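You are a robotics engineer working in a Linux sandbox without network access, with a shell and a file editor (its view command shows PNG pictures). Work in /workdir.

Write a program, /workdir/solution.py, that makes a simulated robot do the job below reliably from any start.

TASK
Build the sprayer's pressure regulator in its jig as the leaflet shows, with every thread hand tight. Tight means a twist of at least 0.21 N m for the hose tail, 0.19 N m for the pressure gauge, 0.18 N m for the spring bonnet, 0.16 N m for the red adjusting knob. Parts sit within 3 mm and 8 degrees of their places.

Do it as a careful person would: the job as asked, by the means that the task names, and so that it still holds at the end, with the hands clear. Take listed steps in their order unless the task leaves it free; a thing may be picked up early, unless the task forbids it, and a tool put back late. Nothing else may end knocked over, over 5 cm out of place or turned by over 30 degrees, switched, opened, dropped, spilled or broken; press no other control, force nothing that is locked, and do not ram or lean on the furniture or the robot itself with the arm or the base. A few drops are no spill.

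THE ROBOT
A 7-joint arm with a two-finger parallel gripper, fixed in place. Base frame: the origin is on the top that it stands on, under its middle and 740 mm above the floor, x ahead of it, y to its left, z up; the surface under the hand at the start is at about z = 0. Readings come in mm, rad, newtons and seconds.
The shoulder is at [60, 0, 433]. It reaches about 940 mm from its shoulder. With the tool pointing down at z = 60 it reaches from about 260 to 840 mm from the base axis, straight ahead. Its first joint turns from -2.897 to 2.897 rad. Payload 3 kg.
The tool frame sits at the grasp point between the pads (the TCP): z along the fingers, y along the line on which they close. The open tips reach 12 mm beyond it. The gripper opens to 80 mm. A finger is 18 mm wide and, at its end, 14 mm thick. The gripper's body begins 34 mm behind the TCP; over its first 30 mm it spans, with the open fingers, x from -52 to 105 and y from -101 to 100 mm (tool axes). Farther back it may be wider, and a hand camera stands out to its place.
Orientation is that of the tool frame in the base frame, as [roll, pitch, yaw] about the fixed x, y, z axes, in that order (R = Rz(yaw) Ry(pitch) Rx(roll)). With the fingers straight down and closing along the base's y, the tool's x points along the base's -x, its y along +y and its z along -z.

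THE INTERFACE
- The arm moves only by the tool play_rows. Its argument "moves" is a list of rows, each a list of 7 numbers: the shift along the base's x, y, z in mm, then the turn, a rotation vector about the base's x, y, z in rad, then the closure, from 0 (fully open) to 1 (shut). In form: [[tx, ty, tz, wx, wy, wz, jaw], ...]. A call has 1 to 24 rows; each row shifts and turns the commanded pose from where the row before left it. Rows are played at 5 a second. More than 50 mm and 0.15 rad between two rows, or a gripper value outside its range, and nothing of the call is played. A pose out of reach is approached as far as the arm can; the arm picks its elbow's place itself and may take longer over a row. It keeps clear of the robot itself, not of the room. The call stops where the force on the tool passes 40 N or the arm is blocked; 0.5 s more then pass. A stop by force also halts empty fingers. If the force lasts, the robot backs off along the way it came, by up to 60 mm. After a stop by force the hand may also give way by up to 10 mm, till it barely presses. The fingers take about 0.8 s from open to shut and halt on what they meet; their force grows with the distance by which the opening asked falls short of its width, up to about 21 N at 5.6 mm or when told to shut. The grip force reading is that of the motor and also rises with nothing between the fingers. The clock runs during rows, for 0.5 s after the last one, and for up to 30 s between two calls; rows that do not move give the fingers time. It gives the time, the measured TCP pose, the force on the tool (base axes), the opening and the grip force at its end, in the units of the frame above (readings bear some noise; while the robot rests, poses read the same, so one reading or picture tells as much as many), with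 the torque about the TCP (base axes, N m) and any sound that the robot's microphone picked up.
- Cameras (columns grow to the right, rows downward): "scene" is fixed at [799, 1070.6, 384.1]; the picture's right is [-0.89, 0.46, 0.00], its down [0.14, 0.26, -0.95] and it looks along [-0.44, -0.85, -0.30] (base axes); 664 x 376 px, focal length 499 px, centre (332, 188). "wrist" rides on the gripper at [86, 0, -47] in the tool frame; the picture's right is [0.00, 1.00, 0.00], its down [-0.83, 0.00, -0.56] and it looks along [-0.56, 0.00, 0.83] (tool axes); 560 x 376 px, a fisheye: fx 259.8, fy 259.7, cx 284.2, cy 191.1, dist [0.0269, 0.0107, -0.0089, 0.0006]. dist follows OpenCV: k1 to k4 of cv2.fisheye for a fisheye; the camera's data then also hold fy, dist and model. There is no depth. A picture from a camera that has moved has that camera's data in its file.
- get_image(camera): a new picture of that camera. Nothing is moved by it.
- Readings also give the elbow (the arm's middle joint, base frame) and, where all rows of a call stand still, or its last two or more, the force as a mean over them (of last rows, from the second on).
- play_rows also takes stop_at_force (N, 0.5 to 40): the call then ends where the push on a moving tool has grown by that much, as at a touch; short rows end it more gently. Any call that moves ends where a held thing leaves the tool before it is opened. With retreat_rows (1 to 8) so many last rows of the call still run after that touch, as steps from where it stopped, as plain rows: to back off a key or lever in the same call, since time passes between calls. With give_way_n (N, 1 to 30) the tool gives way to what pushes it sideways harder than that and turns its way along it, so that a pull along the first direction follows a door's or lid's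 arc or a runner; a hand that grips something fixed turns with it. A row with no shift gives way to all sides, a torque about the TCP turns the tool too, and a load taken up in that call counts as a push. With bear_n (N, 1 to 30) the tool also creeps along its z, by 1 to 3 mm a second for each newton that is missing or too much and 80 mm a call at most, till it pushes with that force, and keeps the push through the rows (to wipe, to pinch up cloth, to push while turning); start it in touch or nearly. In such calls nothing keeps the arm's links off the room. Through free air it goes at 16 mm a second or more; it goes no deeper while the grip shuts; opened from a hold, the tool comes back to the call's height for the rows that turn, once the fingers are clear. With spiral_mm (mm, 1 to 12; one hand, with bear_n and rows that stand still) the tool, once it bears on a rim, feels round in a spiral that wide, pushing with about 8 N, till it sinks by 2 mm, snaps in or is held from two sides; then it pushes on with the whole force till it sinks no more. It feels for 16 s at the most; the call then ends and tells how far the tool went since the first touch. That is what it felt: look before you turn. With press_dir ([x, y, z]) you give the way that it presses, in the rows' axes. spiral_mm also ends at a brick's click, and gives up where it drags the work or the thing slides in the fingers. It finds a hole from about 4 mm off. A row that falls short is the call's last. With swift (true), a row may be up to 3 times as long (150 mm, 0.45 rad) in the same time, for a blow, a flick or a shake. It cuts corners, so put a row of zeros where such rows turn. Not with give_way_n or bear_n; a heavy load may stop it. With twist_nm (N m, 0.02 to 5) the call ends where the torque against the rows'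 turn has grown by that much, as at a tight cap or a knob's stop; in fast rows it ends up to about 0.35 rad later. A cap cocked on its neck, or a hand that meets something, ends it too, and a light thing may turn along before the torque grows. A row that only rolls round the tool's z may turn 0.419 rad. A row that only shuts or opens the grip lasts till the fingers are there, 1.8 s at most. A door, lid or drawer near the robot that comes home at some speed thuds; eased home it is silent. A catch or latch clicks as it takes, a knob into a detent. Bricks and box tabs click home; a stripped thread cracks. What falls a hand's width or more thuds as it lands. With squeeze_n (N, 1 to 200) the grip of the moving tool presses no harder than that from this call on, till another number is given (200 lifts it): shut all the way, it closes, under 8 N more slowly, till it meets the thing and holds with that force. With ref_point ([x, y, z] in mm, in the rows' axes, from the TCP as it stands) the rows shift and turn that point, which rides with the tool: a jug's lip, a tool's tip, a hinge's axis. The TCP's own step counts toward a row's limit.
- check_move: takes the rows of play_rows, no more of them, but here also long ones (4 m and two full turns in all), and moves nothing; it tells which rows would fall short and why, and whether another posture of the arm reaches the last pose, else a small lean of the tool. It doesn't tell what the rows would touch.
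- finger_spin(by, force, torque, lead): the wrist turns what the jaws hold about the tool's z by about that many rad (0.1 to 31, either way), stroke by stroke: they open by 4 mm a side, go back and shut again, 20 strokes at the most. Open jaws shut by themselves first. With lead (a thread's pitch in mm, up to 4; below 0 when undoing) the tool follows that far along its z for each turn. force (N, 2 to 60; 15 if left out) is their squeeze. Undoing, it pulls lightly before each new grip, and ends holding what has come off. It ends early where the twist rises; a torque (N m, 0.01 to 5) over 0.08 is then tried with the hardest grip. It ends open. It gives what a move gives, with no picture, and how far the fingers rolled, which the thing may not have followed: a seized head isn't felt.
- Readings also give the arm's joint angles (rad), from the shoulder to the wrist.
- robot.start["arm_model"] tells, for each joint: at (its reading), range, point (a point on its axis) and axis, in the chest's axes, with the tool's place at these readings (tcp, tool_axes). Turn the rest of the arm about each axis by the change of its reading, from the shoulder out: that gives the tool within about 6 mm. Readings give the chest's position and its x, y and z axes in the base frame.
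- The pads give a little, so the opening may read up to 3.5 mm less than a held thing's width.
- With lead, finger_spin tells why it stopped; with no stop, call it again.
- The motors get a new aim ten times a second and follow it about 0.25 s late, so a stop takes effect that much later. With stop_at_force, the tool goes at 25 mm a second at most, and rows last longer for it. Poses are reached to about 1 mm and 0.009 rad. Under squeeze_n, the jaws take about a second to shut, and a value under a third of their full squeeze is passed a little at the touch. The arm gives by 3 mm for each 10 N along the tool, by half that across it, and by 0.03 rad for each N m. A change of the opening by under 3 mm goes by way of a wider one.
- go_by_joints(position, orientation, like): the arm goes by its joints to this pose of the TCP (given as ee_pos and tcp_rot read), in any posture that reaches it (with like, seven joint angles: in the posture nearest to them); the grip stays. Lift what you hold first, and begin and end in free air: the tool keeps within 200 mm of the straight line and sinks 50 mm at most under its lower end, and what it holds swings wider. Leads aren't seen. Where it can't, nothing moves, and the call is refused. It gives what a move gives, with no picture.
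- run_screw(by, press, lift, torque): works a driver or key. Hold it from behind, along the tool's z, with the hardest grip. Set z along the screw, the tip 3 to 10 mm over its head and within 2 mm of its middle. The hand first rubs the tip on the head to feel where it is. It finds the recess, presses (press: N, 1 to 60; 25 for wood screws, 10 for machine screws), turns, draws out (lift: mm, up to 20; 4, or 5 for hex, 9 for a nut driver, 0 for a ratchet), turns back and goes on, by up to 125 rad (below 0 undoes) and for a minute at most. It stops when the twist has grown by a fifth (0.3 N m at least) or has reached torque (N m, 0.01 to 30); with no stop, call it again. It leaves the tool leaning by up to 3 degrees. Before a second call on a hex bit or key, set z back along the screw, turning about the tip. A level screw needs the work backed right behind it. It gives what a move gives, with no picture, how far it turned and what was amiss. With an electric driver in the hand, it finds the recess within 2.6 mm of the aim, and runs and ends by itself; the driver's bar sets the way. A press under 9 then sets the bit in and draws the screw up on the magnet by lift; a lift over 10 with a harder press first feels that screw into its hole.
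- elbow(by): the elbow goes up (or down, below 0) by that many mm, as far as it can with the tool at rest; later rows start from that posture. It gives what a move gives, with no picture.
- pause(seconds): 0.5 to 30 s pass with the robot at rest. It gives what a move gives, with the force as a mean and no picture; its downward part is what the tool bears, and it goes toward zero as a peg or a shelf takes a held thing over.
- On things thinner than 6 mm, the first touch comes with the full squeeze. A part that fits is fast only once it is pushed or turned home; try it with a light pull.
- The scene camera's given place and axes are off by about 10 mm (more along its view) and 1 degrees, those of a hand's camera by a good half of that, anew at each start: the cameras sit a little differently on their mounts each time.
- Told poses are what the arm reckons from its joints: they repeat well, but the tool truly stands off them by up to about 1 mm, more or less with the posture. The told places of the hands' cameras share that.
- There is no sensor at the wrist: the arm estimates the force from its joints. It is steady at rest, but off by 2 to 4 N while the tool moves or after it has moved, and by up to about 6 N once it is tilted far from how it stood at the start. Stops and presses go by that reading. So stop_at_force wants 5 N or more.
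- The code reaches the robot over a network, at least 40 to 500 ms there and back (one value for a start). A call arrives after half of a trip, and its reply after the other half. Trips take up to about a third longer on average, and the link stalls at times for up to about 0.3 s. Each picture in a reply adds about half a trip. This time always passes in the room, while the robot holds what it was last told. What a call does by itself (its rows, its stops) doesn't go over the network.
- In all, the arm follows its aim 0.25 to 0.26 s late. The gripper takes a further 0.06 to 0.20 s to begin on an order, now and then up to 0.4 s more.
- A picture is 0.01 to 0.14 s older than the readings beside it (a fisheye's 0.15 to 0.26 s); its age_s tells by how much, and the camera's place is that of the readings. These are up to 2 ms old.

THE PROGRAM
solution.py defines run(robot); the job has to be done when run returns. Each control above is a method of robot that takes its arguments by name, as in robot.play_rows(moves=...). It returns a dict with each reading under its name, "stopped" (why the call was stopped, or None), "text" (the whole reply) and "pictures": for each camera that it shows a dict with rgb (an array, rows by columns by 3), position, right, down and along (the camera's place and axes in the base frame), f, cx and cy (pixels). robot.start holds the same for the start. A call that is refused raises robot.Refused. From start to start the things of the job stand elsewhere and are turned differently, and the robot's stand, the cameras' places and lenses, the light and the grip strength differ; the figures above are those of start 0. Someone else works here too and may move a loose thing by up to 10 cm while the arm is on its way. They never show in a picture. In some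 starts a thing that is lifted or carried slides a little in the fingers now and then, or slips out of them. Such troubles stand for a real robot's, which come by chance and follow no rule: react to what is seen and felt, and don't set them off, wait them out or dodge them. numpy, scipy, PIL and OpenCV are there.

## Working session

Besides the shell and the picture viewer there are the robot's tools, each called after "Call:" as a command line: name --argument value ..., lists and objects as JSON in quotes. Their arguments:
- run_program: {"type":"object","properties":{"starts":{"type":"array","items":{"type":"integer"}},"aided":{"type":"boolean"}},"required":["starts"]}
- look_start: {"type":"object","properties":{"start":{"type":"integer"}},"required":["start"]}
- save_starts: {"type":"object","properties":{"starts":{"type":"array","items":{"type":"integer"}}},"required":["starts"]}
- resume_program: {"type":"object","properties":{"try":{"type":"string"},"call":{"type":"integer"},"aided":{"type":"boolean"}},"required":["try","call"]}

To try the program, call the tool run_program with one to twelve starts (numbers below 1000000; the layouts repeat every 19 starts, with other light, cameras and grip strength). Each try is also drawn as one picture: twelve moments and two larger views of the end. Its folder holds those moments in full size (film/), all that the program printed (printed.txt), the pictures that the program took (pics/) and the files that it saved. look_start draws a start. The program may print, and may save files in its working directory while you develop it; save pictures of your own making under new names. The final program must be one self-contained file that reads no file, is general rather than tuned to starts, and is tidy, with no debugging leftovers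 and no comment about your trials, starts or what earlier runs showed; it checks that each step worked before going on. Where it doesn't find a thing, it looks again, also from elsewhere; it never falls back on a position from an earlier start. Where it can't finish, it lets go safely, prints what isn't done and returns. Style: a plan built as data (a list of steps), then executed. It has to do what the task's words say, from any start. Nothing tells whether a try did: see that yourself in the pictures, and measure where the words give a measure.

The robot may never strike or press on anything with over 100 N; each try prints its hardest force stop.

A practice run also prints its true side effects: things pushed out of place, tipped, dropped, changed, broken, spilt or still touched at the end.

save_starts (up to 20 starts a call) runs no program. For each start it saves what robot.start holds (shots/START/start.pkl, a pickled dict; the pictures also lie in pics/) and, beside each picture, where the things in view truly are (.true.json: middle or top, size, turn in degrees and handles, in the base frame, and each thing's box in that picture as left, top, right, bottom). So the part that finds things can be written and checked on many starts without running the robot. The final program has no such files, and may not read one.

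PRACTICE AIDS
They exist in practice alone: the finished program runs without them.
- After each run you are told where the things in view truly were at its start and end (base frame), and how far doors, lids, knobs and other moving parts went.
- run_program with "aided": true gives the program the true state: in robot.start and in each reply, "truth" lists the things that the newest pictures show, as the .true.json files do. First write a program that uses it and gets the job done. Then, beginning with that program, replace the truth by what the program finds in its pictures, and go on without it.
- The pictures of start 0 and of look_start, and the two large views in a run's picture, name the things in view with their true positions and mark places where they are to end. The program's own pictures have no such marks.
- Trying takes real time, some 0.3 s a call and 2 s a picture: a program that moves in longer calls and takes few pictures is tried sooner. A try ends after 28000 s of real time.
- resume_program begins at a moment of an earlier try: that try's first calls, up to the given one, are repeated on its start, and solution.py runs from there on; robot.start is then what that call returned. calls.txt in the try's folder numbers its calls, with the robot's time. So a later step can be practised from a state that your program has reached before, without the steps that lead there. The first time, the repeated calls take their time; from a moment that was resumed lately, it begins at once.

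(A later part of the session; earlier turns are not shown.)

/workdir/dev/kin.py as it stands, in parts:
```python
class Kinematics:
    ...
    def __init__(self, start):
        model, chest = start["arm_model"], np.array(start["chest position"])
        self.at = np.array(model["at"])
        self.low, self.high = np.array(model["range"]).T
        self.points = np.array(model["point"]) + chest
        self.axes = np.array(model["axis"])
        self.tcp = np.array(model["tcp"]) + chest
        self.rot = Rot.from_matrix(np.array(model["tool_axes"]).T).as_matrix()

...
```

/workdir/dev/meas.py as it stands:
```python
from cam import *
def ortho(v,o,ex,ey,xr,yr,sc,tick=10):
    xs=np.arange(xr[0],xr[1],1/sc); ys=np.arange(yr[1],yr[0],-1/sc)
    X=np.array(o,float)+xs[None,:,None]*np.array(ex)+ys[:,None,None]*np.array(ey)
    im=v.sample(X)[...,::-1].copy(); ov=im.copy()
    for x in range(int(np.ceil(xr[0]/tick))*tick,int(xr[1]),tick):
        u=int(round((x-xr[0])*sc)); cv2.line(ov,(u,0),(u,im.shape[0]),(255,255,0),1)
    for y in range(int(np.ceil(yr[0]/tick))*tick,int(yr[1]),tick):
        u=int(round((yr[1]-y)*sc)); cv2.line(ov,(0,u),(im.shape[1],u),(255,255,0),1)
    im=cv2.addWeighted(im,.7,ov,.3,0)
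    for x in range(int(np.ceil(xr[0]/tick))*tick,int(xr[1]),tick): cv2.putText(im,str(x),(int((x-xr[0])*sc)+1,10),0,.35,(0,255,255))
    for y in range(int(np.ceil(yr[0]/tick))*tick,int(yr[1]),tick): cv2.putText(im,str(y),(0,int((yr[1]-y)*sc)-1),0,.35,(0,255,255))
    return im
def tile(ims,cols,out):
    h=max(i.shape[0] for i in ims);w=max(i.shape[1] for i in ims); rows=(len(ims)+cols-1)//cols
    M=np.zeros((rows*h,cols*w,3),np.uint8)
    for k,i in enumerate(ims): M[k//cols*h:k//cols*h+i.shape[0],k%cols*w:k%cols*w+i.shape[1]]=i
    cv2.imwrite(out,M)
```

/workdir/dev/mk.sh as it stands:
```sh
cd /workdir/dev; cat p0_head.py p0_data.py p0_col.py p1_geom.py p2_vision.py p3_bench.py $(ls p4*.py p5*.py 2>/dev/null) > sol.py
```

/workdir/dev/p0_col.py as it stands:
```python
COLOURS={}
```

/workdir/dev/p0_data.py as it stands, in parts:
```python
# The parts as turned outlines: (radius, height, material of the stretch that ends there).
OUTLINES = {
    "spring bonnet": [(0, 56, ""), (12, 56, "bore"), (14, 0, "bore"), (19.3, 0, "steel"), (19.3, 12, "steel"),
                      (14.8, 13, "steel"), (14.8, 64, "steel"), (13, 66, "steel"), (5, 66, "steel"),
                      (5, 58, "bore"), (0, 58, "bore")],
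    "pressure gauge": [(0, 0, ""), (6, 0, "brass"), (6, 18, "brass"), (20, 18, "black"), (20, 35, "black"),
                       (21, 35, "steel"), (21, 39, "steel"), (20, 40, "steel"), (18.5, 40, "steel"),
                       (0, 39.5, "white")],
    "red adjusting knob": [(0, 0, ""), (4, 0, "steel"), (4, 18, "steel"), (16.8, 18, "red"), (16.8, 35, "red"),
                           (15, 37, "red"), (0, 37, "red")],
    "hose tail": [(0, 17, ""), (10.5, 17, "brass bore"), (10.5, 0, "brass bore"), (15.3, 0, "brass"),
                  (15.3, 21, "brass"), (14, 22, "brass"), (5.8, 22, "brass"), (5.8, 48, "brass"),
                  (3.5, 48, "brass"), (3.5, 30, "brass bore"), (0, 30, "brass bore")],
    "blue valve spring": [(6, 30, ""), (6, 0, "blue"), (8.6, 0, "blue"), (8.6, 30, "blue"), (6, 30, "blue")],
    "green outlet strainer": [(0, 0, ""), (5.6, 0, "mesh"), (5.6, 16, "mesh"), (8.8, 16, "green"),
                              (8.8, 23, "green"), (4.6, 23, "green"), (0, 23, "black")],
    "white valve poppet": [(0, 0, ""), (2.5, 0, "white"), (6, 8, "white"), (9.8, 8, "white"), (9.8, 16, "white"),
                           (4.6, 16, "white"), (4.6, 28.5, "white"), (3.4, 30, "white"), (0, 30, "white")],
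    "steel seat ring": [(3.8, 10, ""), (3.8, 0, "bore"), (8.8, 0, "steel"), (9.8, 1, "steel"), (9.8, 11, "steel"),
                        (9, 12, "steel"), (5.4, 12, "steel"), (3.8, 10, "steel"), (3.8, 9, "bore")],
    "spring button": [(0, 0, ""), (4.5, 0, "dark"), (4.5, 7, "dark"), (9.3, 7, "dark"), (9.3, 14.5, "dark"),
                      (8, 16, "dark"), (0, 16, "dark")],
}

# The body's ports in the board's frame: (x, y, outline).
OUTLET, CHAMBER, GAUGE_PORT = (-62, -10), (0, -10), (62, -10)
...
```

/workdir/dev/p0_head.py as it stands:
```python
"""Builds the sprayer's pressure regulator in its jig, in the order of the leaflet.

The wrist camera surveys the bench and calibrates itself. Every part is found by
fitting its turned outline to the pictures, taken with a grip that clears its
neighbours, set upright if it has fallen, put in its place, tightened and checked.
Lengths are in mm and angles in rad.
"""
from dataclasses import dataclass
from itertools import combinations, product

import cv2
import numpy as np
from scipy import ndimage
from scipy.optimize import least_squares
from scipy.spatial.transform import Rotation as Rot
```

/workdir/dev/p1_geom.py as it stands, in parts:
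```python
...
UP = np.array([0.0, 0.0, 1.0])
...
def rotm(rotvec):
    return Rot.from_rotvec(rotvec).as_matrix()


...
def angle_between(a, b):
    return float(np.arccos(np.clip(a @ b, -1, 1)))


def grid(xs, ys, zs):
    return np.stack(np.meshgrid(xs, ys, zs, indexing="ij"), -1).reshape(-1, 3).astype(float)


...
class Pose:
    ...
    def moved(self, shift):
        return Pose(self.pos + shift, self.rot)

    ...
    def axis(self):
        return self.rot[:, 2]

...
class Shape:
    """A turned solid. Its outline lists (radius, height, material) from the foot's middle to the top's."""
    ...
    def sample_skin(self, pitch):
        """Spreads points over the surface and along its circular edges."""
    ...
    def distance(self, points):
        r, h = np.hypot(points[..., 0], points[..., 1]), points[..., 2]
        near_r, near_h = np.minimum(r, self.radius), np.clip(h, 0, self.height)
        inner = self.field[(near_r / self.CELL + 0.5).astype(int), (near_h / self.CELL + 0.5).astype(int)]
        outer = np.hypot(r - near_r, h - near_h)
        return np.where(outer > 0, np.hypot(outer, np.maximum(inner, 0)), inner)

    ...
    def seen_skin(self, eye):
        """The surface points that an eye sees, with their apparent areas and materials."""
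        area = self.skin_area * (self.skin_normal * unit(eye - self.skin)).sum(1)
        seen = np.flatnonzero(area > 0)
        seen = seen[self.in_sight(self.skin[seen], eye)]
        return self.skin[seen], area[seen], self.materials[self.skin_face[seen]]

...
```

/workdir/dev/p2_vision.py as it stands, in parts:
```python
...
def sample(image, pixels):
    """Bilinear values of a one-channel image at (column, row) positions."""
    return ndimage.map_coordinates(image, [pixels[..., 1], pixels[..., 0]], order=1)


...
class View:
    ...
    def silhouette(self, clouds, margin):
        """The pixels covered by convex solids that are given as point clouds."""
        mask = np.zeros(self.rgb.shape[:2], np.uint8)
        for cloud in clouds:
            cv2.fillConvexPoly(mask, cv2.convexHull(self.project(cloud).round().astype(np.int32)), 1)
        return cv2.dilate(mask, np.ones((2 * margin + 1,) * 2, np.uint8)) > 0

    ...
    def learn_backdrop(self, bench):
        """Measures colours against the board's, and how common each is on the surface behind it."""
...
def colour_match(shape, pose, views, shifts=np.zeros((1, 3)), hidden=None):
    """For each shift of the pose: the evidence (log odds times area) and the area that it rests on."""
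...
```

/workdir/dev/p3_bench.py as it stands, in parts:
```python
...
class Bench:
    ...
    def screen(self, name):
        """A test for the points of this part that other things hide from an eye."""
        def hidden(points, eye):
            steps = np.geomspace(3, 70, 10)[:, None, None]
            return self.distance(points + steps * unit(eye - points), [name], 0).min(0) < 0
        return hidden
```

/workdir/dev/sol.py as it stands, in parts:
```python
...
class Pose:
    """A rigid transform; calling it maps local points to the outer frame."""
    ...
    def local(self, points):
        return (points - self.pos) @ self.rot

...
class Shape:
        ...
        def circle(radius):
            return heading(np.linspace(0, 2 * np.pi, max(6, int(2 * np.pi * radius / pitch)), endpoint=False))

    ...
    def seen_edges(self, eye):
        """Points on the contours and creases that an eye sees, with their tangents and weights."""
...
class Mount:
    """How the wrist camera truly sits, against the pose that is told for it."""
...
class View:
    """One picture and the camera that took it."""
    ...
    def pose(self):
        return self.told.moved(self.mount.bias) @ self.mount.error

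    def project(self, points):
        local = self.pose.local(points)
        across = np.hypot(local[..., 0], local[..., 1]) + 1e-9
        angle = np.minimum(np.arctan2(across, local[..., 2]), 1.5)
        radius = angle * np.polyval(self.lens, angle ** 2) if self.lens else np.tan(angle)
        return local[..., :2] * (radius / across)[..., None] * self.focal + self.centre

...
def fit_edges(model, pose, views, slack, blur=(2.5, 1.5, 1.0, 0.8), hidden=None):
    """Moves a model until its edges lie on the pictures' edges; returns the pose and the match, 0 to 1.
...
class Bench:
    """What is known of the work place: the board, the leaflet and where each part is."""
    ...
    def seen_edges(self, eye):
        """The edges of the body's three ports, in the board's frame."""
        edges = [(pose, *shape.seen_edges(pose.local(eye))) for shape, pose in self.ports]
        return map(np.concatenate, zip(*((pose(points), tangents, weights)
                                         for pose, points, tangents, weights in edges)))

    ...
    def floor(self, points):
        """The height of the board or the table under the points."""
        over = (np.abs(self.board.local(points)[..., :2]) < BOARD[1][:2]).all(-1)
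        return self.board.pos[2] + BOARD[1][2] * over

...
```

```bash
cd /workdir/dev; cat > ld.py <<'E'
import pickle,glob,numpy as np,cv2,time,sys
from meas import tile
import sol
from sol import *
np.set_printoptions(precision=2,suppress=True,linewidth=200)
LAY=pickle.load(open('layouts.pkl','rb')); CAL=pickle.load(open('cal.pkl','rb'))
FILES={int(f.split('start')[1].split('/')[0]):f for f in sorted(glob.glob('../runs/007_*/e.pkl')+glob.glob('../runs/009_*/e.pkl'))}
def load(st):
    S=pickle.load(open(FILES[st],'rb')); c=CAL[st]; m=Mount(); m.error=Pose(c[0],c[1]); m.bias=c[2]
    B=Bench(Pose(c[3],c[4])); B.leaflet=c[5]; V=[]
    T={n:dict(t) for n,t in LAY[S[0]['layout']].items()}
    for s in S:
        v=View(s['pic'],m,Pose(s['p'],s['R']),s['w']); v.tag=s['tag']
        for t in s['truth']: T[t['name']]=t
        v.T=dict(T); V.append(v)
    return B,V
def tpose(B,t):
    sh=B.shapes[t['name']]; p=np.array(t['centre'],float); p[2]=B.floor(p); return Pose(p)
def draw(v,sh,pose,size=220,edges=True,rad=None):
    c=v.project(pose(sh.middle)); r=(rad or sh.reach*1.15)/np.linalg.norm(pose(sh.middle)-v.pose.pos)*265; k=size/2/r
    M=np.array([[k,0,size/2-k*c[0]],[0,k,size/2-k*c[1]]]); im=cv2.warpAffine(v.rgb[...,::-1],M,(size,size),flags=cv2.INTER_CUBIC)
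    im=np.clip(im*1.3,0,255).astype(np.uint8)
    if edges:
        P,_,w=sh.seen_edges(pose.local(v.pose.pos))
        for u,ww in zip(v.project(pose(P))@M[:,:2].T+M[:,2],w): cv2.circle(im,tuple(np.round(u*4).astype(int)),3,(255,0,255) if ww>.5 else (0,255,255),-1,cv2.LINE_AA,2)
    return im[::-1,::-1].copy()
E
cat > t2.py <<'E'
from ld import *
ims=[]
for st in (40,44,47):
    B,V=load(st)
    for n,sh in B.shapes.items():
        v=[v for v in V if v.tag==n][0]; t=v.T[n]; p0=tpose(B,t)
        W=[w for w in V if w.T[n]['centre']==t['centre'] and np.linalg.norm(w.pose.pos-p0.pos)<330]
        t0=time.time(); p,q=fit_edges(sh,p0,W,[3,3,.5,1e-4,1e-4,1e-4])
        print(st,n,len(W),p.pos-p0.pos,'%.2f %.2fs'%(q,time.time()-t0)); ims.append(draw(v,sh,p,200))
tile(ims,9,'../m0.png')
E
sh mk.sh; python t2.py
```

```text
40 spring bonnet 11 [1.05 0.56 0.1 ] 0.49 0.08s
40 pressure gauge 11 [0.2  0.41 0.08] 0.48 0.08s
40 red adjusting knob 7 [0.87 1.55 0.72] 0.46 0.04s
40 hose tail 13 [ 0.45  0.82 -0.16] 0.62 0.07s
40 blue valve spring 16 [0.41 0.08 0.01] 0.73 0.06s
40 green outlet strainer 14 [ 0.25  0.63 -0.05] 0.74 0.07s
40 white valve poppet 16 [-0.15  0.4  -0.11] 0.64 0.08s
40 steel seat ring 18 [0.62 0.22 0.11] 0.50 0.10s
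40 spring button 11 [0.09 0.45 0.05] 0.61 0.05s
44 spring bonnet 14 [ 0.08 -0.8  -0.08] 0.49 0.09s
44 pressure gauge 12 [ 0.18 -0.79 -0.37] 0.46 0.09s
44 red adjusting knob 14 [-0.55  0.32  0.75] 0.54 0.07s
44 hose tail 17 [-0.63 -1.1  -0.59] 0.63 0.09s
44 blue valve spring 18 [-0.18 -0.4  -0.53] 0.71 0.07s
44 green outlet strainer 7 [-0.43 -0.31  0.15] 0.74 0.03s
44 white valve poppet 8 [-0.44 -1.08  0.01] 0.69 0.04s
44 steel seat ring 14 [-0.16 -1.39 -0.12] 0.51 0.08s
44 spring button 10 [-0.59 -1.02  0.22] 0.65 0.05s
47 spring bonnet 14 [ 0.64  0.5  -0.03] 0.46 0.10s
47 pressure gauge 11 [ 0.72 -0.69 -0.53] 0.47 0.08s
47 red adjusting knob 13 [0.83 0.9  1.13] 0.57 0.07s
47 hose tail 16 [-0.3   0.71 -0.3 ] 0.65 0.08s
47 blue valve spring 16 [ 0.69  0.07 -0.66] 0.67 0.06s
47 green outlet strainer 14 [ 0.06  0.34 -0.26] 0.77 0.06s
47 white valve poppet 18 [ 0.71  0.65 -0.05] 0.70 0.09s
47 steel seat ring 14 [0.72 0.55 0.03] 0.53 0.08s
47 spring button 14 [ 0.3   0.67 -0.3 ] 0.65 0.07s
```

View /workdir/m0.png

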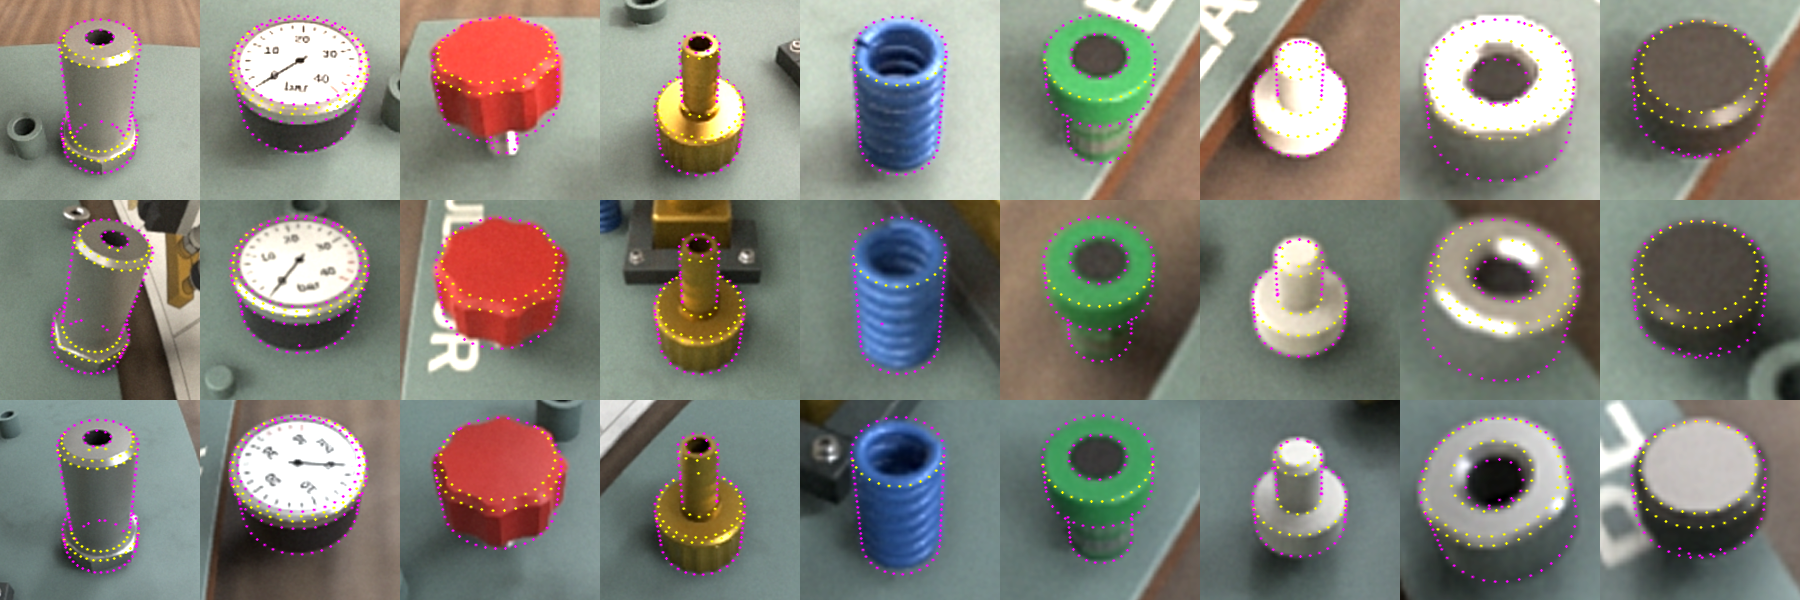

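```bash
cd /workdir/dev; cat > t3.py <<'E'
from ld import *
ims=[]
for st,n in ((20,'hose tail'),(29,'hose tail'),(32,'steel seat ring'),(32,'white valve poppet'),(35,'pressure gauge'),(36,'steel seat ring'),(36,'spring button')):
    B,V=load(st); sh=B.shapes[n]; c=np.array(V[-1].T[n]['centre']); print(st,n,V[-1].T[n],V[0].T[n]['centre'])
    W=[v for v in V if sample(v.usable,v.project(c[None]))[0]>.5]
    W.sort(key=lambda v:np.linalg.norm(v.pose.pos-c))
    for v in (W+W)[:7]: ims.append(draw(v,sh,Pose(c-sh.middle),200,False,sh.reach*1.5))
tile(ims,7,'../m0.png')
E
python t3.py
```

```text
20 hose tail {'name': 'hose tail', 'centre': [214.0, 109.0, 13.0], 'size': [31.0, 31.0, 48.0], 'yaw': -122.0, 'tilt': 109, 'foot_top_z': [-13.0, 39.0]} [214.0, 109.0, 13.0]
29 hose tail {'name': 'hose tail', 'centre': [301.0, 454.0, 24.0], 'size': [31.0, 31.0, 48.0], 'yaw': -180.0, 'tilt': 63, 'foot_top_z': [-1.0, 49.0]} [301.0, 454.0, 24.0]
32 steel seat ring {'name': 'steel seat ring', 'centre': [352.0, 437.0, 10.0], 'size': [20.0, 20.0, 12.0], 'yaw': 0.0, 'tilt': 90, 'foot_top_z': [-3.0, 22.0]} [352.0, 437.0, 10.0]
32 white valve poppet {'name': 'white valve poppet', 'centre': [394.0, 446.0, 9.0], 'size': [20.0, 20.0, 30.0], 'yaw': 1.0, 'tilt': 90, 'foot_top_z': [-3.0, 22.0]} [394.0, 446.0, 9.0]
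35 pressure gauge {'name': 'pressure gauge', 'centre': [184.0, 336.0, 20.0], 'size': [42.0, 42.0, 40.0], 'yaw': 71.0, 'tilt': 180, 'foot_top_z': [0.0, 40.0]} [184.0, 336.0, 20.0]
36 steel seat ring {'name': 'steel seat ring', 'centre': [384.0, 292.0, 10.0], 'size': [20.0, 20.0, 12.0], 'yaw': 32.0, 'tilt': 90, 'foot_top_z': [-4.0, 24.0]} [384.0, 292.0, 10.0]
36 spring button {'name': 'spring button', 'centre': [625.0, 525.0, 8.0], 'size': [19.0, 19.0, 16.0], 'yaw': -127.0, 'tilt': 52, 'foot_top_z': [-6.0, 22.0]} [625.0, 525.0, 8.0]
```

View /workdir/m0.png

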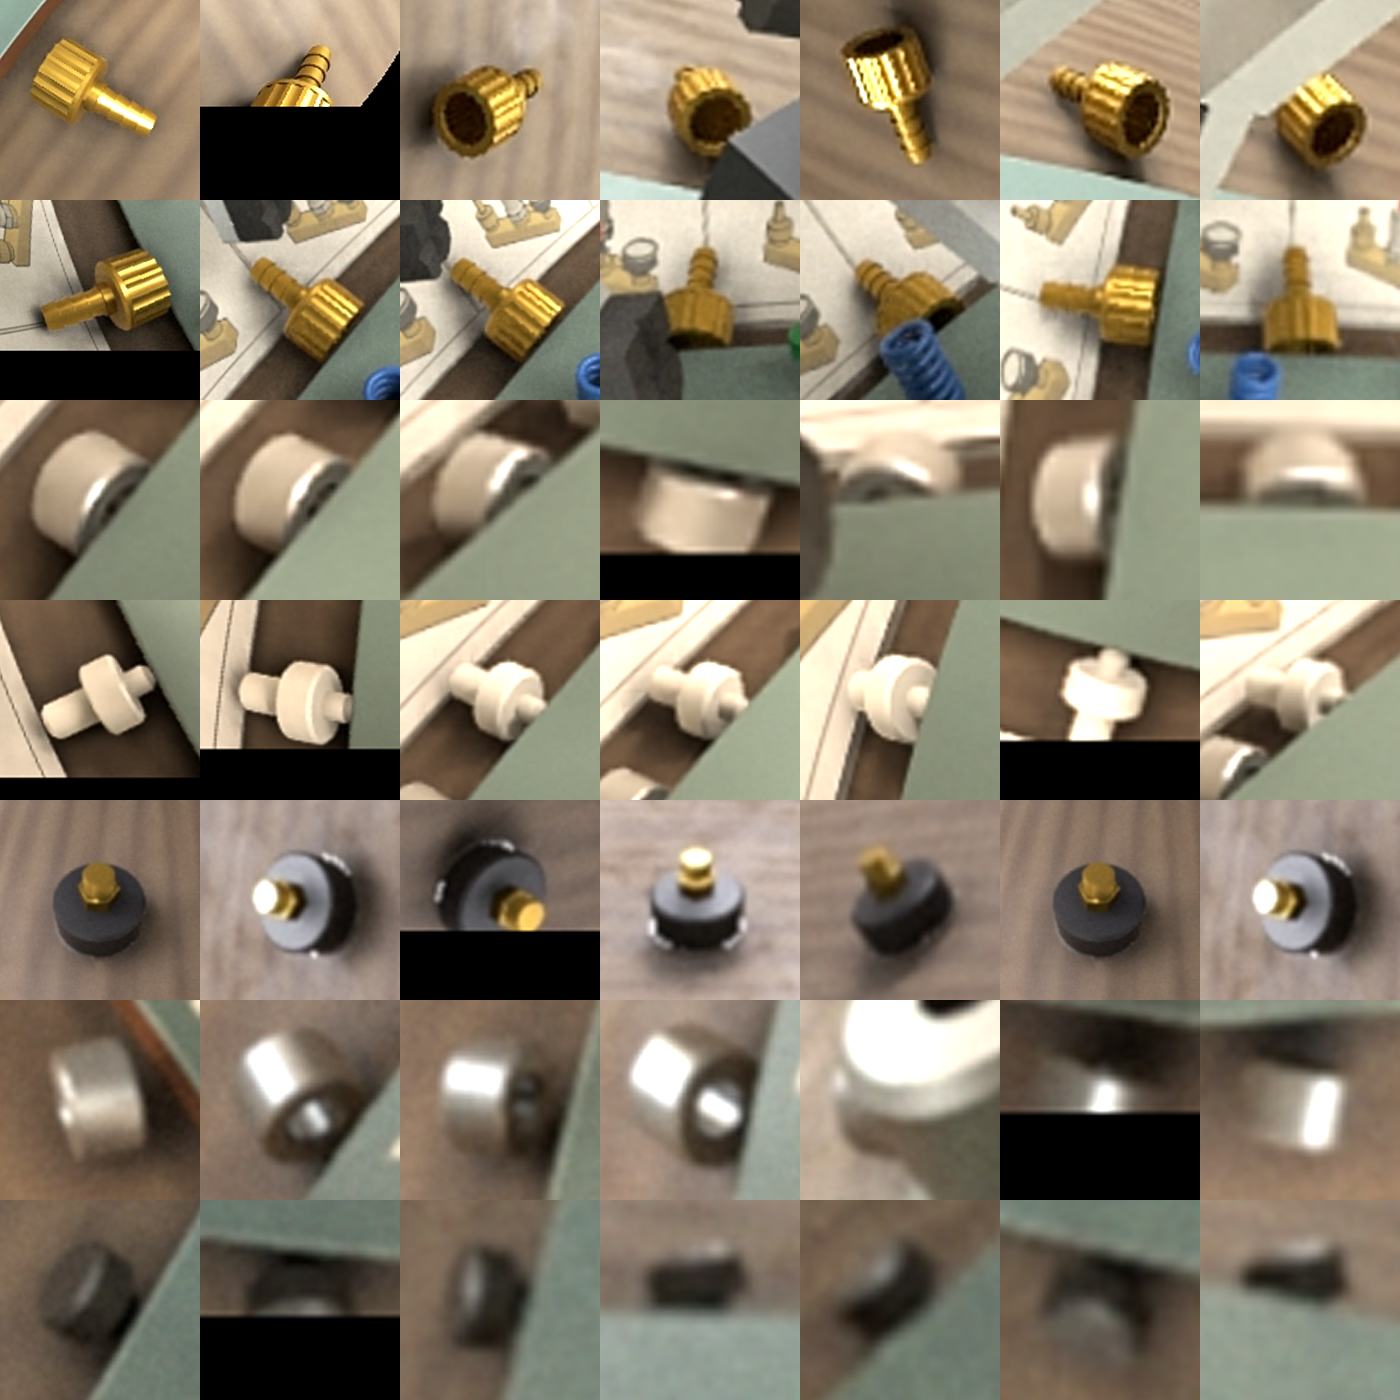

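```bash
cd /workdir/dev; cat > fitp.py <<'E'
from ld import *
M={
"spring bonnet":(dict(a=19.3,b=10,c=14.8,d=64,e=13,f=5),'[(0,10,""),(11,10,"bore"),(11,0,"bore"),(a,0,"steel"),(a,b,"steel"),(c,b,"steel"),(c,d,"steel"),(e,66,"steel"),(f,66,"steel"),(f,52,"bore"),(0,52,"bore")]'),
"pressure gauge":(dict(a=6,b=14,c=7.5,d=20,e=20,f=37,g=21,h=19,i=40),'[(0,0,""),(a,0,"brass"),(a,b,"brass"),(c,b,"brass"),(c,d,"brass"),(e,d,"black"),(e,f,"black"),(g,f,"steel"),(g,i,"steel"),(h,i,"steel"),(0,i,"white")]'),
"red adjusting knob":(dict(a=4,b=20,c=16.8,d=35.5,e=15.3,f=37),'[(0,0,""),(a,0,"steel"),(a,b,"steel"),(c,b,"red"),(c,d,"red"),(e,f,"red"),(0,f,"red")]'),
"hose tail":(dict(a=10.5,b=15.3,c=20,d=22,e=5.8,f=3.5,g=5.5),'[(0,15,""),(a,15,"brass bore"),(a,0,"brass bore"),(b,0,"brass"),(b,c,"brass"),(e,d,"brass"),(g,48,"brass"),(f,48,"brass"),(f,40,"brass bore"),(0,40,"brass bore")]'),
"blue valve spring":(dict(a=6,b=8.6,c=29.5),'[(a,c,""),(a,0,"blue"),(b,0,"blue"),(b,c,"blue"),(a,c,"blue")]'),
"green outlet strainer":(dict(a=5.6,b=16,c=8.8,d=23,e=4.6),'[(0,0,""),(a,0,"mesh"),(a,b,"mesh"),(c,b,"green"),(c,d,"green"),(e,d,"green"),(0,d,"black")]'),
"white valve poppet":(dict(a=3.4,b=7,c=9.8,d=16,e=4.6,f=28.5,g=3.6,h=8),'[(0,0,""),(a,0,"white"),(a,b,"white"),(c,h,"white"),(c,d,"white"),(e,d,"white"),(e,f,"white"),(g,30,"white"),(0,30,"white")]'),
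"steel seat ring":(dict(a=3.8,b=8.5,c=9.8,d=1.3,e=5.4,f=10.5,g=12),'[(a,6,""),(a,0,"bore"),(b,0,"steel"),(c,d,"steel"),(c,g,"steel"),(e,g,"steel"),(a,f,"steel"),(a,6,"bore")]'),
"spring button":(dict(a=4.5,b=7,c=9.3,d=14.8,e=8.2,f=16),'[(0,0,""),(a,0,"dark"),(a,b,"dark"),(c,b,"dark"),(c,d,"dark"),(e,f,"dark"),(0,f,"dark")]')}
OBS={n:[] for n in M}; FP={}
for st in (20,29,32,35,36,40,44,47,52):
    B,V=load(st)
    for n in M:
        sh=Shape(eval(M[n][1],dict(M[n][0]))); t=V[-1].T[n]; c=np.array(t['centre'],float)
        W=[w for w in V if w.T[n]['centre']==t['centre'] and sample(w.usable,w.project(c[None]))[0]>.5]
        W.sort(key=lambda v:np.linalg.norm(v.pose.pos-c)); W=W[:4]
        if t['tilt']==0: p,q=fit_edges(sh,tpose(B,t),W,[3,3,.1,1e-4,1e-4,1e-4]); OBS[n].append((p,W[:2],None,1))
        else:
            F=[]
            for y in np.arange(0,6.28,.3):
                R=rotm(y*UP)@rotm([0,np.radians(t['tilt']),0]); F.append(fit_edges(sh,Pose(c-R@sh.middle,R),W,[2,2,1,.1,.1,.1],hidden=B.screen(n)))
            p,q=max(F,key=lambda f:f[1]); print(st,n,p(sh.middle)-c,np.degrees(p.tilt).round(),p.axis@B.board.rot,'%.2f'%q,'other %.2f'%max([f[1] for f in F if f[0].axis@p.axis<0]+[0])); OBS[n].append((p,W,B.screen(n),2)); FP[st,n]=(p.pos,p.rot)
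pickle.dump(FP,open('fp.pkl','wb'))
def score(n,par):
    sh=Shape(eval(M[n][1],dict(par))); sh.sample_skin(1.2)
    return sum(k*fit_edges(sh,p,W,[.3,.3,.1,1e-4,1e-4,1e-4],(.7,),hidden=h)[1] for p,W,h,k in OBS[n])
for n in sys.argv[1:] and [list(M)[int(i)] for i in sys.argv[1:]]:
    par=dict(M[n][0]); best=score(n,par); b0=best
    for step in (1,.4,.2):
        for k in par:
            for sg in (1,-1):
                for _ in range(3):
                    tr=dict(par); tr[k]=round(tr[k]+sg*step,2); s=score(n,tr)
                    if s>best+.003: best,par=s,tr
                    else: break
    print(n,'%.2f %.2f'%(b0,best),M[n][0],'->',par,flush=True)
E
(OMP_NUM_THREADS=1 python fitp.py 0 1 2 4 > f1.txt &  OMP_NUM_THREADS=1 python fitp.py 3 5 6 7 8 > f2.txt; wait); cat f1.txt; tail -5 f2.txt
```

```text
20 hose tail [0.23 0.15 0.25] 109.0 [ 0.12 -0.94 -0.33] 0.60 other 0.26
29 hose tail [-0.39 -0.46 -0.35] 65.0 [0.01 0.9  0.43] 0.58 other 0.34
32 white valve poppet [-0.23 -0.6   1.15] 90.0 [-0.01  1.    0.  ] 0.71 other 0.38
32 steel seat ring [-0.32 -0.34  0.46] 91.0 [ 0.03  1.   -0.01] 0.69 other 0.67
35 pressure gauge [-1.02 -0.41  1.67] 179.0 [-0.02  0.   -1.  ] 0.58 other 0.00
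36 steel seat ring [ 0.16  0.76 -0.06] 90.0 [0.29 0.96 0.01] 0.54 other 0.50
36 spring button [ 0.29 -0.87 -0.19] 47.0 [ 0.27 -0.68  0.69] 0.55 other 0.45
spring bonnet 4.07 4.76 {'a': 19.3, 'b': 10, 'c': 14.8, 'd': 64, 'e': 13, 'f': 5} -> {'a': 18.3, 'b': 12, 'c': 14.4, 'd': 64, 'e': 12.6, 'f': 5.2}
pressure gauge 4.12 5.28 {'a': 6, 'b': 14, 'c': 7.5, 'd': 20, 'e': 20, 'f': 37, 'g': 21, 'h': 19, 'i': 40} -> {'a': 6, 'b': 11.6, 'c': 7.5, 'd': 19.0, 'e': 20, 'f': 35.0, 'g': 21, 'h': 21, 'i': 39.0}
red adjusting knob 4.72 5.07 {'a': 4, 'b': 20, 'c': 16.8, 'd': 35.5, 'e': 15.3, 'f': 37} -> {'a': 5, 'b': 21.2, 'c': 17.4, 'd': 34.9, 'e': 15.5, 'f': 36.8}
blue valve spring 6.39 6.78 {'a': 6, 'b': 8.6, 'c': 29.5} -> {'a': 3, 'b': 8.6, 'c': 28.9}
hose tail 6.98 7.57 {'a': 10.5, 'b': 15.3, 'c': 20, 'd': 22, 'e': 5.8, 'f': 3.5, 'g': 5.5} -> {'a': 10.1, 'b': 15.3, 'c': 18.6, 'd': 24.4, 'e': 6.0, 'f': 3.5, 'g': 5.1}
green outlet strainer 6.68 6.69 {'a': 5.6, 'b': 16, 'c': 8.8, 'd': 23, 'e': 4.6} -> {'a': 5.6, 'b': 16.2, 'c': 8.8, 'd': 23, 'e': 4.6}
white valve poppet 6.65 6.93 {'a': 3.4, 'b': 7, 'c': 9.8, 'd': 16, 'e': 4.6, 'f': 28.5, 'g': 3.6, 'h': 8} -> {'a': 3.4, 'b': 5.8, 'c': 9.8, 'd': 15.6, 'e': 4.8, 'f': 28.7, 'g': 3.6, 'h': 7.6}
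steel seat ring 6.27 6.65 {'a': 3.8, 'b': 8.5, 'c': 9.8, 'd': 1.3, 'e': 5.4, 'f': 10.5, 'g': 12} -> {'a': 4.0, 'b': 9.5, 'c': 9.8, 'd': 0.3, 'e': 4.4, 'f': 11.1, 'g': 11.8}
spring button 6.33 6.37 {'a': 4.5, 'b': 7, 'c': 9.3, 'd': 14.8, 'e': 8.2, 'f': 16} -> {'a': 2.9, 'b': 7, 'c': 9.3, 'd': 14.8, 'e': 8.2, 'f': 16.2}
```

```bash
cd /workdir/dev; python - <<'E'
s=open('p0_data.py').read()
i=s.index('OUTLINES = {'); j=s.index("# The body's ports")
s=s[:i]+'''OUTLINES = {
    BONNET: [(0, 10, ""), (11, 10, "bore"), (11, 0, "bore"), (19, 0, "steel"), (19, 12, "steel"),
             (14.5, 12, "steel"), (14.5, 64, "steel"), (12.6, 66, "steel"), (5.2, 66, "steel"),
             (5.2, 52, "bore"), (0, 52, "bore")],
    GAUGE: [(0, 0, ""), (6, 0, "brass"), (6, 12, "brass"), (7.5, 12, "brass"), (7.5, 19.5, "brass"),
            (20, 19.5, "black"), (20, 35.3, "black"), (21, 35.3, "steel"), (21, 39.3, "steel"),
            (19.5, 39.3, "white"), (0, 39.3, "white")],
    KNOB: [(0, 0, ""), (4.8, 0, "steel"), (4.8, 21, "steel"), (17.2, 21, "red"), (17.2, 35, "red"),
           (15.5, 37, "red"), (0, 37, "red")],
    TAIL: [(0, 15, ""), (10.3, 15, "brass bore"), (10.3, 0, "brass bore"), (15.3, 0, "brass"),
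           (15.3, 18.8, "brass"), (6, 23, "brass"), (5.2, 48, "brass"), (3.5, 48, "brass"),
           (3.5, 40, "brass bore"), (0, 40, "brass bore")],
    SPRING: [(5.5, 29.3, ""), (5.5, 0, "blue"), (8.6, 0, "blue"), (8.6, 29.3, "blue"), (5.5, 29.3, "blue")],
    STRAINER: [(0, 0, ""), (5.6, 0, "mesh"), (5.6, 16, "mesh"), (8.8, 16, "green"), (8.8, 23, "green"),
               (4.6, 23, "green"), (0, 23, "black")],
    POPPET: [(0, 0, ""), (3.4, 0, "white"), (3.4, 6, "white"), (9.8, 7.6, "white"), (9.8, 15.7, "white"),
             (4.8, 15.7, "white"), (4.8, 28.7, "white"), (3.6, 30, "white"), (0, 30, "white")],
    RING: [(4, 6, ""), (4, 0, "bore"), (8.8, 0, "steel"), (9.8, 1, "steel"), (9.8, 12, "steel"),
           (5.2, 12, "steel"), (4, 10.8, "steel"), (4, 6, "bore")],
    BUTTON: [(0, 0, ""), (4.5, 0, "dark"), (4.5, 7, "dark"), (9.3, 7, "dark"), (9.3, 14.8, "dark"),
             (8.2, 16, "dark"), (0, 16, "dark")],
}

'''+s[j:]
s='''GAUGE, STRAINER, TAIL = "pressure gauge", "green outlet strainer", "hose tail"
RING, POPPET, SPRING = "steel seat ring", "white valve poppet", "blue valve spring"
BUTTON, BONNET, KNOB = "spring button", "spring bonnet", "red adjusting knob"

'''+s
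open('p0_data.py','w').write(s)
E
cat > t4.py <<'E'
from ld import *
FP=pickle.load(open('fp.pkl','rb')); C={}; GT={}
for st in FILES:
    B,V=load(st); t0=time.time()
    for v in V: v.learn_backdrop(B)
    t1=time.time()
    for n,sh in B.shapes.items():
        t=V[-1].T[n]; c=np.array(t['centre'],float)
        W=[w for w in V if w.T[n]['centre']==t['centre'] and sample(w.usable,w.project(c[None]))[0]>.5]
        W.sort(key=lambda v:np.linalg.norm(v.pose.pos-c))
        B.parts[n]=Pose(*FP[st,n]) if (st,n) in FP else fit_edges(sh,tpose(B,t),W[:5],[3,3,.1,1e-4,1e-4,1e-4])[0]
        GT[st,n]=(B.parts[n].pos,B.parts[n].rot)
    for n,sh in B.shapes.items():
        p=B.parts[n]
        for v in V:
            if v.T[n]['centre']!=V[-1].T[n]['centre'] or np.linalg.norm(v.pose.pos-p.pos)>400: continue
            P,a,m=sh.seen_skin(p.local(v.pose.pos)); P=p(P); u=v.project(P); a=a*~B.screen(n)(P,v.pose.pos)*(sample(v.usable,u)>.9)
            col=np.stack([sample(v.colour[...,k],u) for k in range(3)],1)
            for mm in set(m): C.setdefault((mm,n),[]).append(np.c_[col,a][(m==mm)&(a>0)])
    print(st,'%.1f %.1f'%(t1-t0,time.time()-t1),B.board.pos[2].round(1),end='; ',flush=True)
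C={k:np.concatenate(v) for k,v in C.items()}
pickle.dump(C,open('col.pkl','wb')); pickle.dump(GT,open('gt.pkl','wb')); print()
for k,x in sorted(C.items()):
    if len(x)>10: m=np.average(x[:,:3],0,x[:,3]); print(k,len(x),m,np.sqrt(np.average((x[:,:3]-m)**2,0,x[:,3])))
E
sh mk.sh; python t4.py
```

```text
19 5.1 0.4 0.2; 20 5.2 0.4 0.8; 29 5.0 0.4 0.4; 32 4.9 0.4 0.6; 35 5.1 0.4 0.2; 36 5.5 0.4 -0.0; 40 5.6 0.5 1.5; 41 5.6 0.5 0.9; 42 5.4 0.4 0.4; 44 5.5 0.5 0.7; 45 5.7 0.5 0.3; 46 5.8 0.5 0.4; 47 5.6 0.5 1.0; 49 5.6 0.5 0.4; 50 5.5 0.5 0.3; 52 5.2 0.4 -0.4; 53 5.3 0.4 0.2; 56 6.1 0.5 0.5; 
(np.str_('black'), 'green outlet strainer') 5706 [-0.33 -0.27 -0.52] [0.55 0.13 0.38]
(np.str_('black'), 'pressure gauge') 15081 [ 0.33 -0.45 -0.03] [0.18 0.16 0.16]
(np.str_('blue'), 'blue valve spring') 61992 [-0.6  -0.27  1.07] [0.36 0.18 0.33]
(np.str_('bore'), 'spring bonnet') 2630 [ 0.48 -0.33 -0.07] [0.12 0.32 0.19]
(np.str_('bore'), 'steel seat ring') 7478 [ 0.47 -0.33 -0.04] [0.12 0.27 0.18]
(np.str_('brass'), 'hose tail') 31151 [ 0.87 -0.19 -1.47] [0.22 0.17 0.39]
(np.str_('brass'), 'pressure gauge') 2289 [ 0.71 -0.34 -0.98] [0.25 0.24 0.54]
(np.str_('brass bore'), 'hose tail') 1423 [ 1.04 -0.4  -1.5 ] [0.3  0.28 0.46]
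(np.str_('dark'), 'spring button') 52399 [ 0.43 -0.28 -0.09] [0.19 0.2  0.19]
(np.str_('green'), 'green outlet strainer') 32460 [-1.08 -0.05 -0.91] [0.4  0.14 0.27]
(np.str_('mesh'), 'green outlet strainer') 15550 [-0.33 -0.24 -0.42] [0.33 0.12 0.22]
(np.str_('red'), 'red adjusting knob') 41131 [ 1.86 -0.32 -0.17] [0.29 0.17 0.16]
(np.str_('steel'), 'pressure gauge') 6478 [ 0.34 -0.11 -0.04] [0.15 0.12 0.12]
(np.str_('steel'), 'red adjusting knob') 3215 [ 0.82 -0.2  -0.05] [0.51 0.24 0.24]
(np.str_('steel'), 'spring bonnet') 77023 [ 0.34 -0.11 -0.1 ] [0.15 0.15 0.17]
(np.str_('steel'), 'steel seat ring') 50508 [ 0.32 -0.03  0.02] [0.16 0.19 0.12]
(np.str_('white'), 'pressure gauge') 29355 [0.39 0.21 0.08] [0.1  0.13 0.14]
(np.str_('white'), 'white valve poppet') 41427 [ 0.43  0.12 -0.06] [0.09 0.14 0.11]
```

```bash
cd /workdir/dev; cat > p0_col.py <<'E'
# Each material's colour against the board's, as mean and spread of redness, brightness and blueness.
COLOURS = {
    "black": ((0.3, -0.42, -0.05), (0.2, 0.17, 0.18)),
    "blue": ((-0.65, -0.27, 1.1), (0.35, 0.18, 0.3)),
    "bore": ((0.47, -0.33, -0.05), (0.14, 0.3, 0.19)),
    "brass": ((0.87, -0.2, -1.5), (0.22, 0.18, 0.38)),
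    "brass bore": ((1.04, -0.45, -1.4), (0.3, 0.28, 0.48)),
    "dark": ((0.43, -0.3, -0.08), (0.17, 0.2, 0.17)),
    "green": ((-1.1, -0.05, -0.92), (0.38, 0.14, 0.26)),
    "mesh": ((-0.35, -0.24, -0.42), (0.33, 0.13, 0.22)),
    "red": ((1.88, -0.32, -0.17), (0.25, 0.17, 0.17)),
    "steel": ((0.34, -0.07, -0.05), (0.16, 0.19, 0.16)),
    "white": ((0.42, 0.17, -0.02), (0.1, 0.14, 0.13)),
}
E
cat > p3_find.py <<'E'

    def lay(self, name, place, tilt, yaw):
        """The pose of a part that touches the floor with its middle over the place."""
        shape, rot = self.shapes[name], rotm(yaw * UP) @ rotm([0, tilt, 0])
        pos = place - rot @ shape.middle
        pos[2] = self.floor(place) - (shape.rim @ rot[2]).min()
        return Pose(pos, rot)

    def likely_places(self, name, views, count):
        """The places where the views agree best on the part's colours."""
        shape, cell = self.shapes[name], 2.5
        xs, ys = np.arange(-460, 460, cell), np.arange(-380, 215, cell)
        ground = self.board(grid(xs, ys, [0])).reshape(len(xs), -1, 3)
        ground[..., 2] = self.floor(ground) + 0.6 * shape.height
        others = [pose(self.shapes[other].rim) for other, pose in self.parts.items() if other != name]
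        total, seen = np.zeros((2, *ground.shape[:2]))
        for view in views:
            free, pixels = ~view.silhouette(others, 1), view.project(ground)
            odds = np.max([view.odds(material) for material in set(shape.materials)], axis=0)
            weight = 1 / (0.5 + ((ground - view.pose.pos) ** 2).sum(-1) / 250 ** 2)
            total += weight * sample(odds * free, pixels)
            seen += weight * sample(view.usable * free, pixels)
        total, seen = (ndimage.gaussian_filter(layer, 0.45 * shape.radius / cell) for layer in (total, seen))
        score = (total - 0.6) / (seen + 0.3)
        peaks = (score == ndimage.maximum_filter(score, int(2.4 * shape.reach / cell))) & (seen > 0.2)
        return ground[peaks][np.argsort(-score[peaks])[:count]]

    def rate(self, name, pose, views, slack):
        """Fits a part's pose to the views; returns how convincing that is, and the pose."""
        shape, hidden = self.shapes[name], self.screen(name)
        pose, match = fit_edges(shape, pose, views, slack, hidden=hidden)
        evidence, area = colour_match(shape, pose, views, hidden=hidden)
        sunk = max(0, -self.distance(pose(shape.rim), [name]).min() - 1.5)
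        return match + 0.12 * evidence[0] / (area[0] + 30) - 0.04 * sunk, pose

    def identify(self, name, place, views):
        """Tries the part standing and fallen at a place; returns the best rating and pose."""
        shape = self.shapes[name]
        views = [view for view in views if sample(view.usable, view.project(place[None]))[0] > 0.5]
        views = sorted(views, key=lambda view: np.linalg.norm(view.pose.pos - place))[:5]
        if not views:
            return -1, None
        ticks = np.linspace(-0.5, 0.5, 7) * shape.reach
        shifts, guesses = grid(ticks, ticks, [0]), []
        for tilt, yaw in [(0, 0), (np.pi, 0), *product((1.0, 1.5, 1.95), np.arange(12) * np.pi / 6)]:
            pose = self.lay(name, place, tilt, yaw)
            evidence = colour_match(shape, pose, views, shifts)[0]
            guesses.append((evidence.max(), pose.moved(shifts[evidence.argmax()])))
        fits = [self.rate(name, pose, views, STANDING) for _, pose in guesses[:2]]
        fits += [self.rate(name, pose, views, FALLEN) for _, pose in sorted(guesses[2:], key=lambda g: -g[0])[:6]]
        return max(fits, key=lambda fit: fit[0] + 0.05 * (fit[1].tilt < 0.01))
E
cat >> p0_data.py <<'E'
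# How far a guessed pose may be off: spreads of the three shifts and the three turns.
STANDING = (3, 3, 0.3, 1e-4, 1e-4, 1e-4)
FALLEN = (3, 3, 2, 0.25, 0.25, 0.25)

E
echo 'cd /workdir/dev; cat p0_head.py p0_data.py p0_col.py p1_geom.py p2_vision.py p3_bench.py p3_find.py $(ls p4*.py p5*.py 2>/dev/null) > sol.py' > mk.sh
cat > t5.py <<'E'
from ld import *
GT=pickle.load(open('gt.pkl','rb'))
for st in list(FILES)[int(sys.argv[1])::2]:
    B,V=load(st); W=[v for v in V if v.tag=='survey']; t0=time.time()
    for v in W: v.learn_backdrop(B)
    line=[]
    for n,sh in B.shapes.items():
        c=np.array(W[-1].T[n]['centre']); g=Pose(*GT[st,n])
        P=B.likely_places(n,W,4); F=[B.identify(n,p,W) for p in P]
        ok=[f[1] is not None and np.linalg.norm(f[1](sh.middle)-c)<12 for f in F]
        q,p=max(F,key=lambda f:f[0]); B.parts[n]=p
        e=np.linalg.norm(p(sh.middle)-c); a=np.degrees(angle_between(p.axis,g.axis))
        line.append('%s%s %.2f/%.2f%s'%(n.split()[-1][:3],ok.index(True) if any(ok) else 'X',max([f[0] for f,o in zip(F,ok) if o]+[-1]),max(f[0] for f,o in zip(F,ok) if not o),'' if e<2.5 and a<8 else ' !%.0fmm,%.0fdeg'%(e,a)))
    print(st,' | '.join(line),'%.0fs'%(time.time()-t0),flush=True)
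E
cat > par.sh <<'E'
sh mk.sh; export OMP_NUM_THREADS=1 OPENBLAS_NUM_THREADS=1; python $1 0 > f1.txt 2>&1 & python $1 1 > f2.txt 2>&1; wait; cat f1.txt f2.txt
E
sh par.sh t5.py
```

```text
19 bon0 0.69/0.35 | gau0 0.69/0.15 | kno0 0.83/0.08 | tai0 0.92/-0.33 | spr0 1.05/0.09 | str0 1.00/0.20 | pop0 0.84/0.42 | rin1 0.64/0.66 !208mm,61deg | butX -1.00/0.47 !206mm,37deg 24s
29 bon0 0.71/0.39 | gau0 0.60/0.15 | kno0 0.89/0.07 | tai0 0.85/-0.18 | spr0 1.12/-0.02 | str0 1.01/0.21 | popX -1.00/0.42 !137mm,0deg | rin0 0.72/0.51 | butX -1.00/0.31 !129mm,0deg 25s
35 bon1 0.68/0.51 | gau1 0.60/0.23 !3mm,1deg | kno0 0.78/0.14 | tai0 1.00/-0.25 | spr0 1.06/0.14 | str0 1.00/0.22 | pop0 0.96/0.37 | rin1 0.59/0.69 !48mm,62deg | butX -1.00/0.48 !47mm,102deg 26s
40 bon0 0.70/0.35 | gau0 0.69/0.48 | kno0 0.93/0.09 | tai0 1.02/-0.17 | spr0 1.06/0.12 | str0 0.89/0.20 | pop0 0.82/0.35 | rin1 0.65/0.54 | but0 0.73/0.40 25s
42 bon0 0.70/0.42 | gau0 0.81/0.23 | kno0 0.90/0.19 | tai0 0.97/-0.17 | spr0 1.07/0.19 | str0 0.97/0.27 | pop0 0.98/0.35 | rin1 0.60/0.72 !48mm,72deg | butX -1.00/0.42 !260mm,86deg 23s
45 bon0 0.70/0.46 | gau1 0.58/0.27 | kno0 0.59/0.07 | tai0 0.96/-0.17 | spr0 0.98/-0.08 | str0 0.91/0.11 | pop0 0.79/0.34 | rin1 0.80/0.65 | but0 1.00/0.35 23s
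47 bon0 0.73/0.34 | gau1 0.65/0.18 | kno0 0.92/0.26 | tai0 0.97/-0.10 | spr0 0.98/0.12 | str0 0.91/0.13 | pop0 1.02/0.45 | rin0 0.76/0.56 | but1 0.76/0.46 22s
50 bon0 0.62/0.46 | gau0 0.64/0.16 | kno0 0.81/0.13 | tai0 0.91/-0.27 | spr0 1.07/0.06 | str0 0.93/0.13 | pop0 0.93/0.29 | rin0 0.68/0.60 | but0 0.76/0.33 24s
53 bon0 0.59/0.29 | gau0 0.78/0.23 !3mm,0deg | kno0 0.90/0.06 | tai0 0.93/-0.34 | spr0 1.03/0.02 | str0 0.98/0.23 | pop0 0.89/0.44 | rin0 0.77/0.56 | but0 0.64/0.33 23s
20 bon0 0.68/0.41 | gau0 0.58/0.12 | kno0 0.89/0.08 | tai0 0.75/-0.16 | spr0 0.98/0.18 | str1 0.95/0.17 | pop0 0.74/0.23 | rin1 0.61/0.59 | but0 1.00/0.44 25s
32 bon0 0.70/0.33 | gau0 0.65/0.12 | kno0 0.79/0.09 | tai0 0.92/-0.29 | spr0 0.89/-0.07 | str2 0.81/0.18 | pop0 0.61/0.33 !6mm,142deg | rin1 0.55/0.52 !6mm,37deg | but0 0.76/0.23 26s
36 bon0 0.71/0.35 | gau0 0.79/0.20 | kno0 0.95/0.09 | tai0 0.62/0.24 !12mm,53deg | spr0 1.05/0.17 | str0 0.98/0.26 | pop0 0.93/0.37 | rin1 0.44/0.62 !334mm,139deg | butX -1.00/0.45 !336mm,133deg 27s
41 bon0 0.69/0.53 | gau1 0.56/0.19 | kno0 0.90/0.16 | tai0 1.00/-0.20 !3mm,0deg | spr0 1.13/0.01 | str1 0.87/0.14 | pop0 0.83/0.36 | rin1 0.67/0.64 | but0 0.95/0.52 25s
44 bon0 0.76/0.45 | gau0 0.75/0.19 | kno0 0.75/0.14 | tai0 0.98/-0.22 | spr0 1.01/0.08 | str0 0.86/0.24 | pop0 1.00/0.36 | rin1 0.66/0.68 !299mm,78deg | butX -1.00/0.46 !302mm,69deg 23s
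46 bon0 0.73/0.33 | gau0 0.63/0.14 | kno0 0.79/0.09 | tai0 0.86/-0.20 | spr0 0.99/0.04 | str0 0.94/0.08 | pop0 0.82/0.31 | rin0 0.70/0.47 | but0 0.56/0.29 25s
49 bon0 0.72/0.47 | gau1 0.49/0.21 | kno0 0.87/0.16 | tai0 0.98/-0.23 | spr0 0.88/0.17 | str0 1.02/0.20 | pop0 0.84/0.38 | rin0 0.71/0.49 | but0 0.63/0.35 24s
52 bon0 0.66/0.42 | gau0 0.68/0.22 | kno0 0.74/0.11 !8mm,50deg | tai0 0.97/-0.23 | spr0 1.01/0.03 | str0 1.00/0.23 | pop0 0.89/0.44 !3mm,0deg | rin1 0.65/0.64 | but0 0.90/0.34 24s
56 bon0 0.68/0.27 | gau0 0.64/0.11 | kno0 0.83/0.08 | tai1 0.72/-0.18 | spr0 1.07/-0.01 | str0 0.99/0.16 | pop0 0.92/0.42 | rin1 0.60/0.72 !37mm,97deg | butX -1.00/0.40 !34mm,54deg 24s
```

```bash
cd /workdir/dev; cat > q.py <<'E'
from ld import *
for st in FILES:
    S=pickle.load(open(FILES[st],'rb')); T={n:t['centre'] for n,t in LAY[S[0]['layout']].items()}
    for i,s in enumerate(S):
        for t in s['truth']:
            n=t['name']
            if np.linalg.norm(np.subtract(t['centre'],T[n]))>4:
                print(st,i,s['tag'],n,T[n],t['centre'],t['tilt'],'dist',[int(np.linalg.norm(x['p']-T[n])) for x in S[:i+2]], 'nearest',sorted((int(np.linalg.norm(s['p']-T[m])),m[-6:]) for m in T if not m.startswith('regul'))[:3])
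            T[n]=t['centre']
s=pickle.load(open(glob.glob('../shots/*/start.pkl')[0],'rb')); print(s['arm_model'])
E
python q.py
```

```text
Traceback (most recent call last):
  File "/workdir/dev/q.py", line 7, in <module>
    if np.linalg.norm(np.subtract(t['centre'],T[n]))>4:
                                              ~^^^
KeyError: 'regulator leaflet'
```

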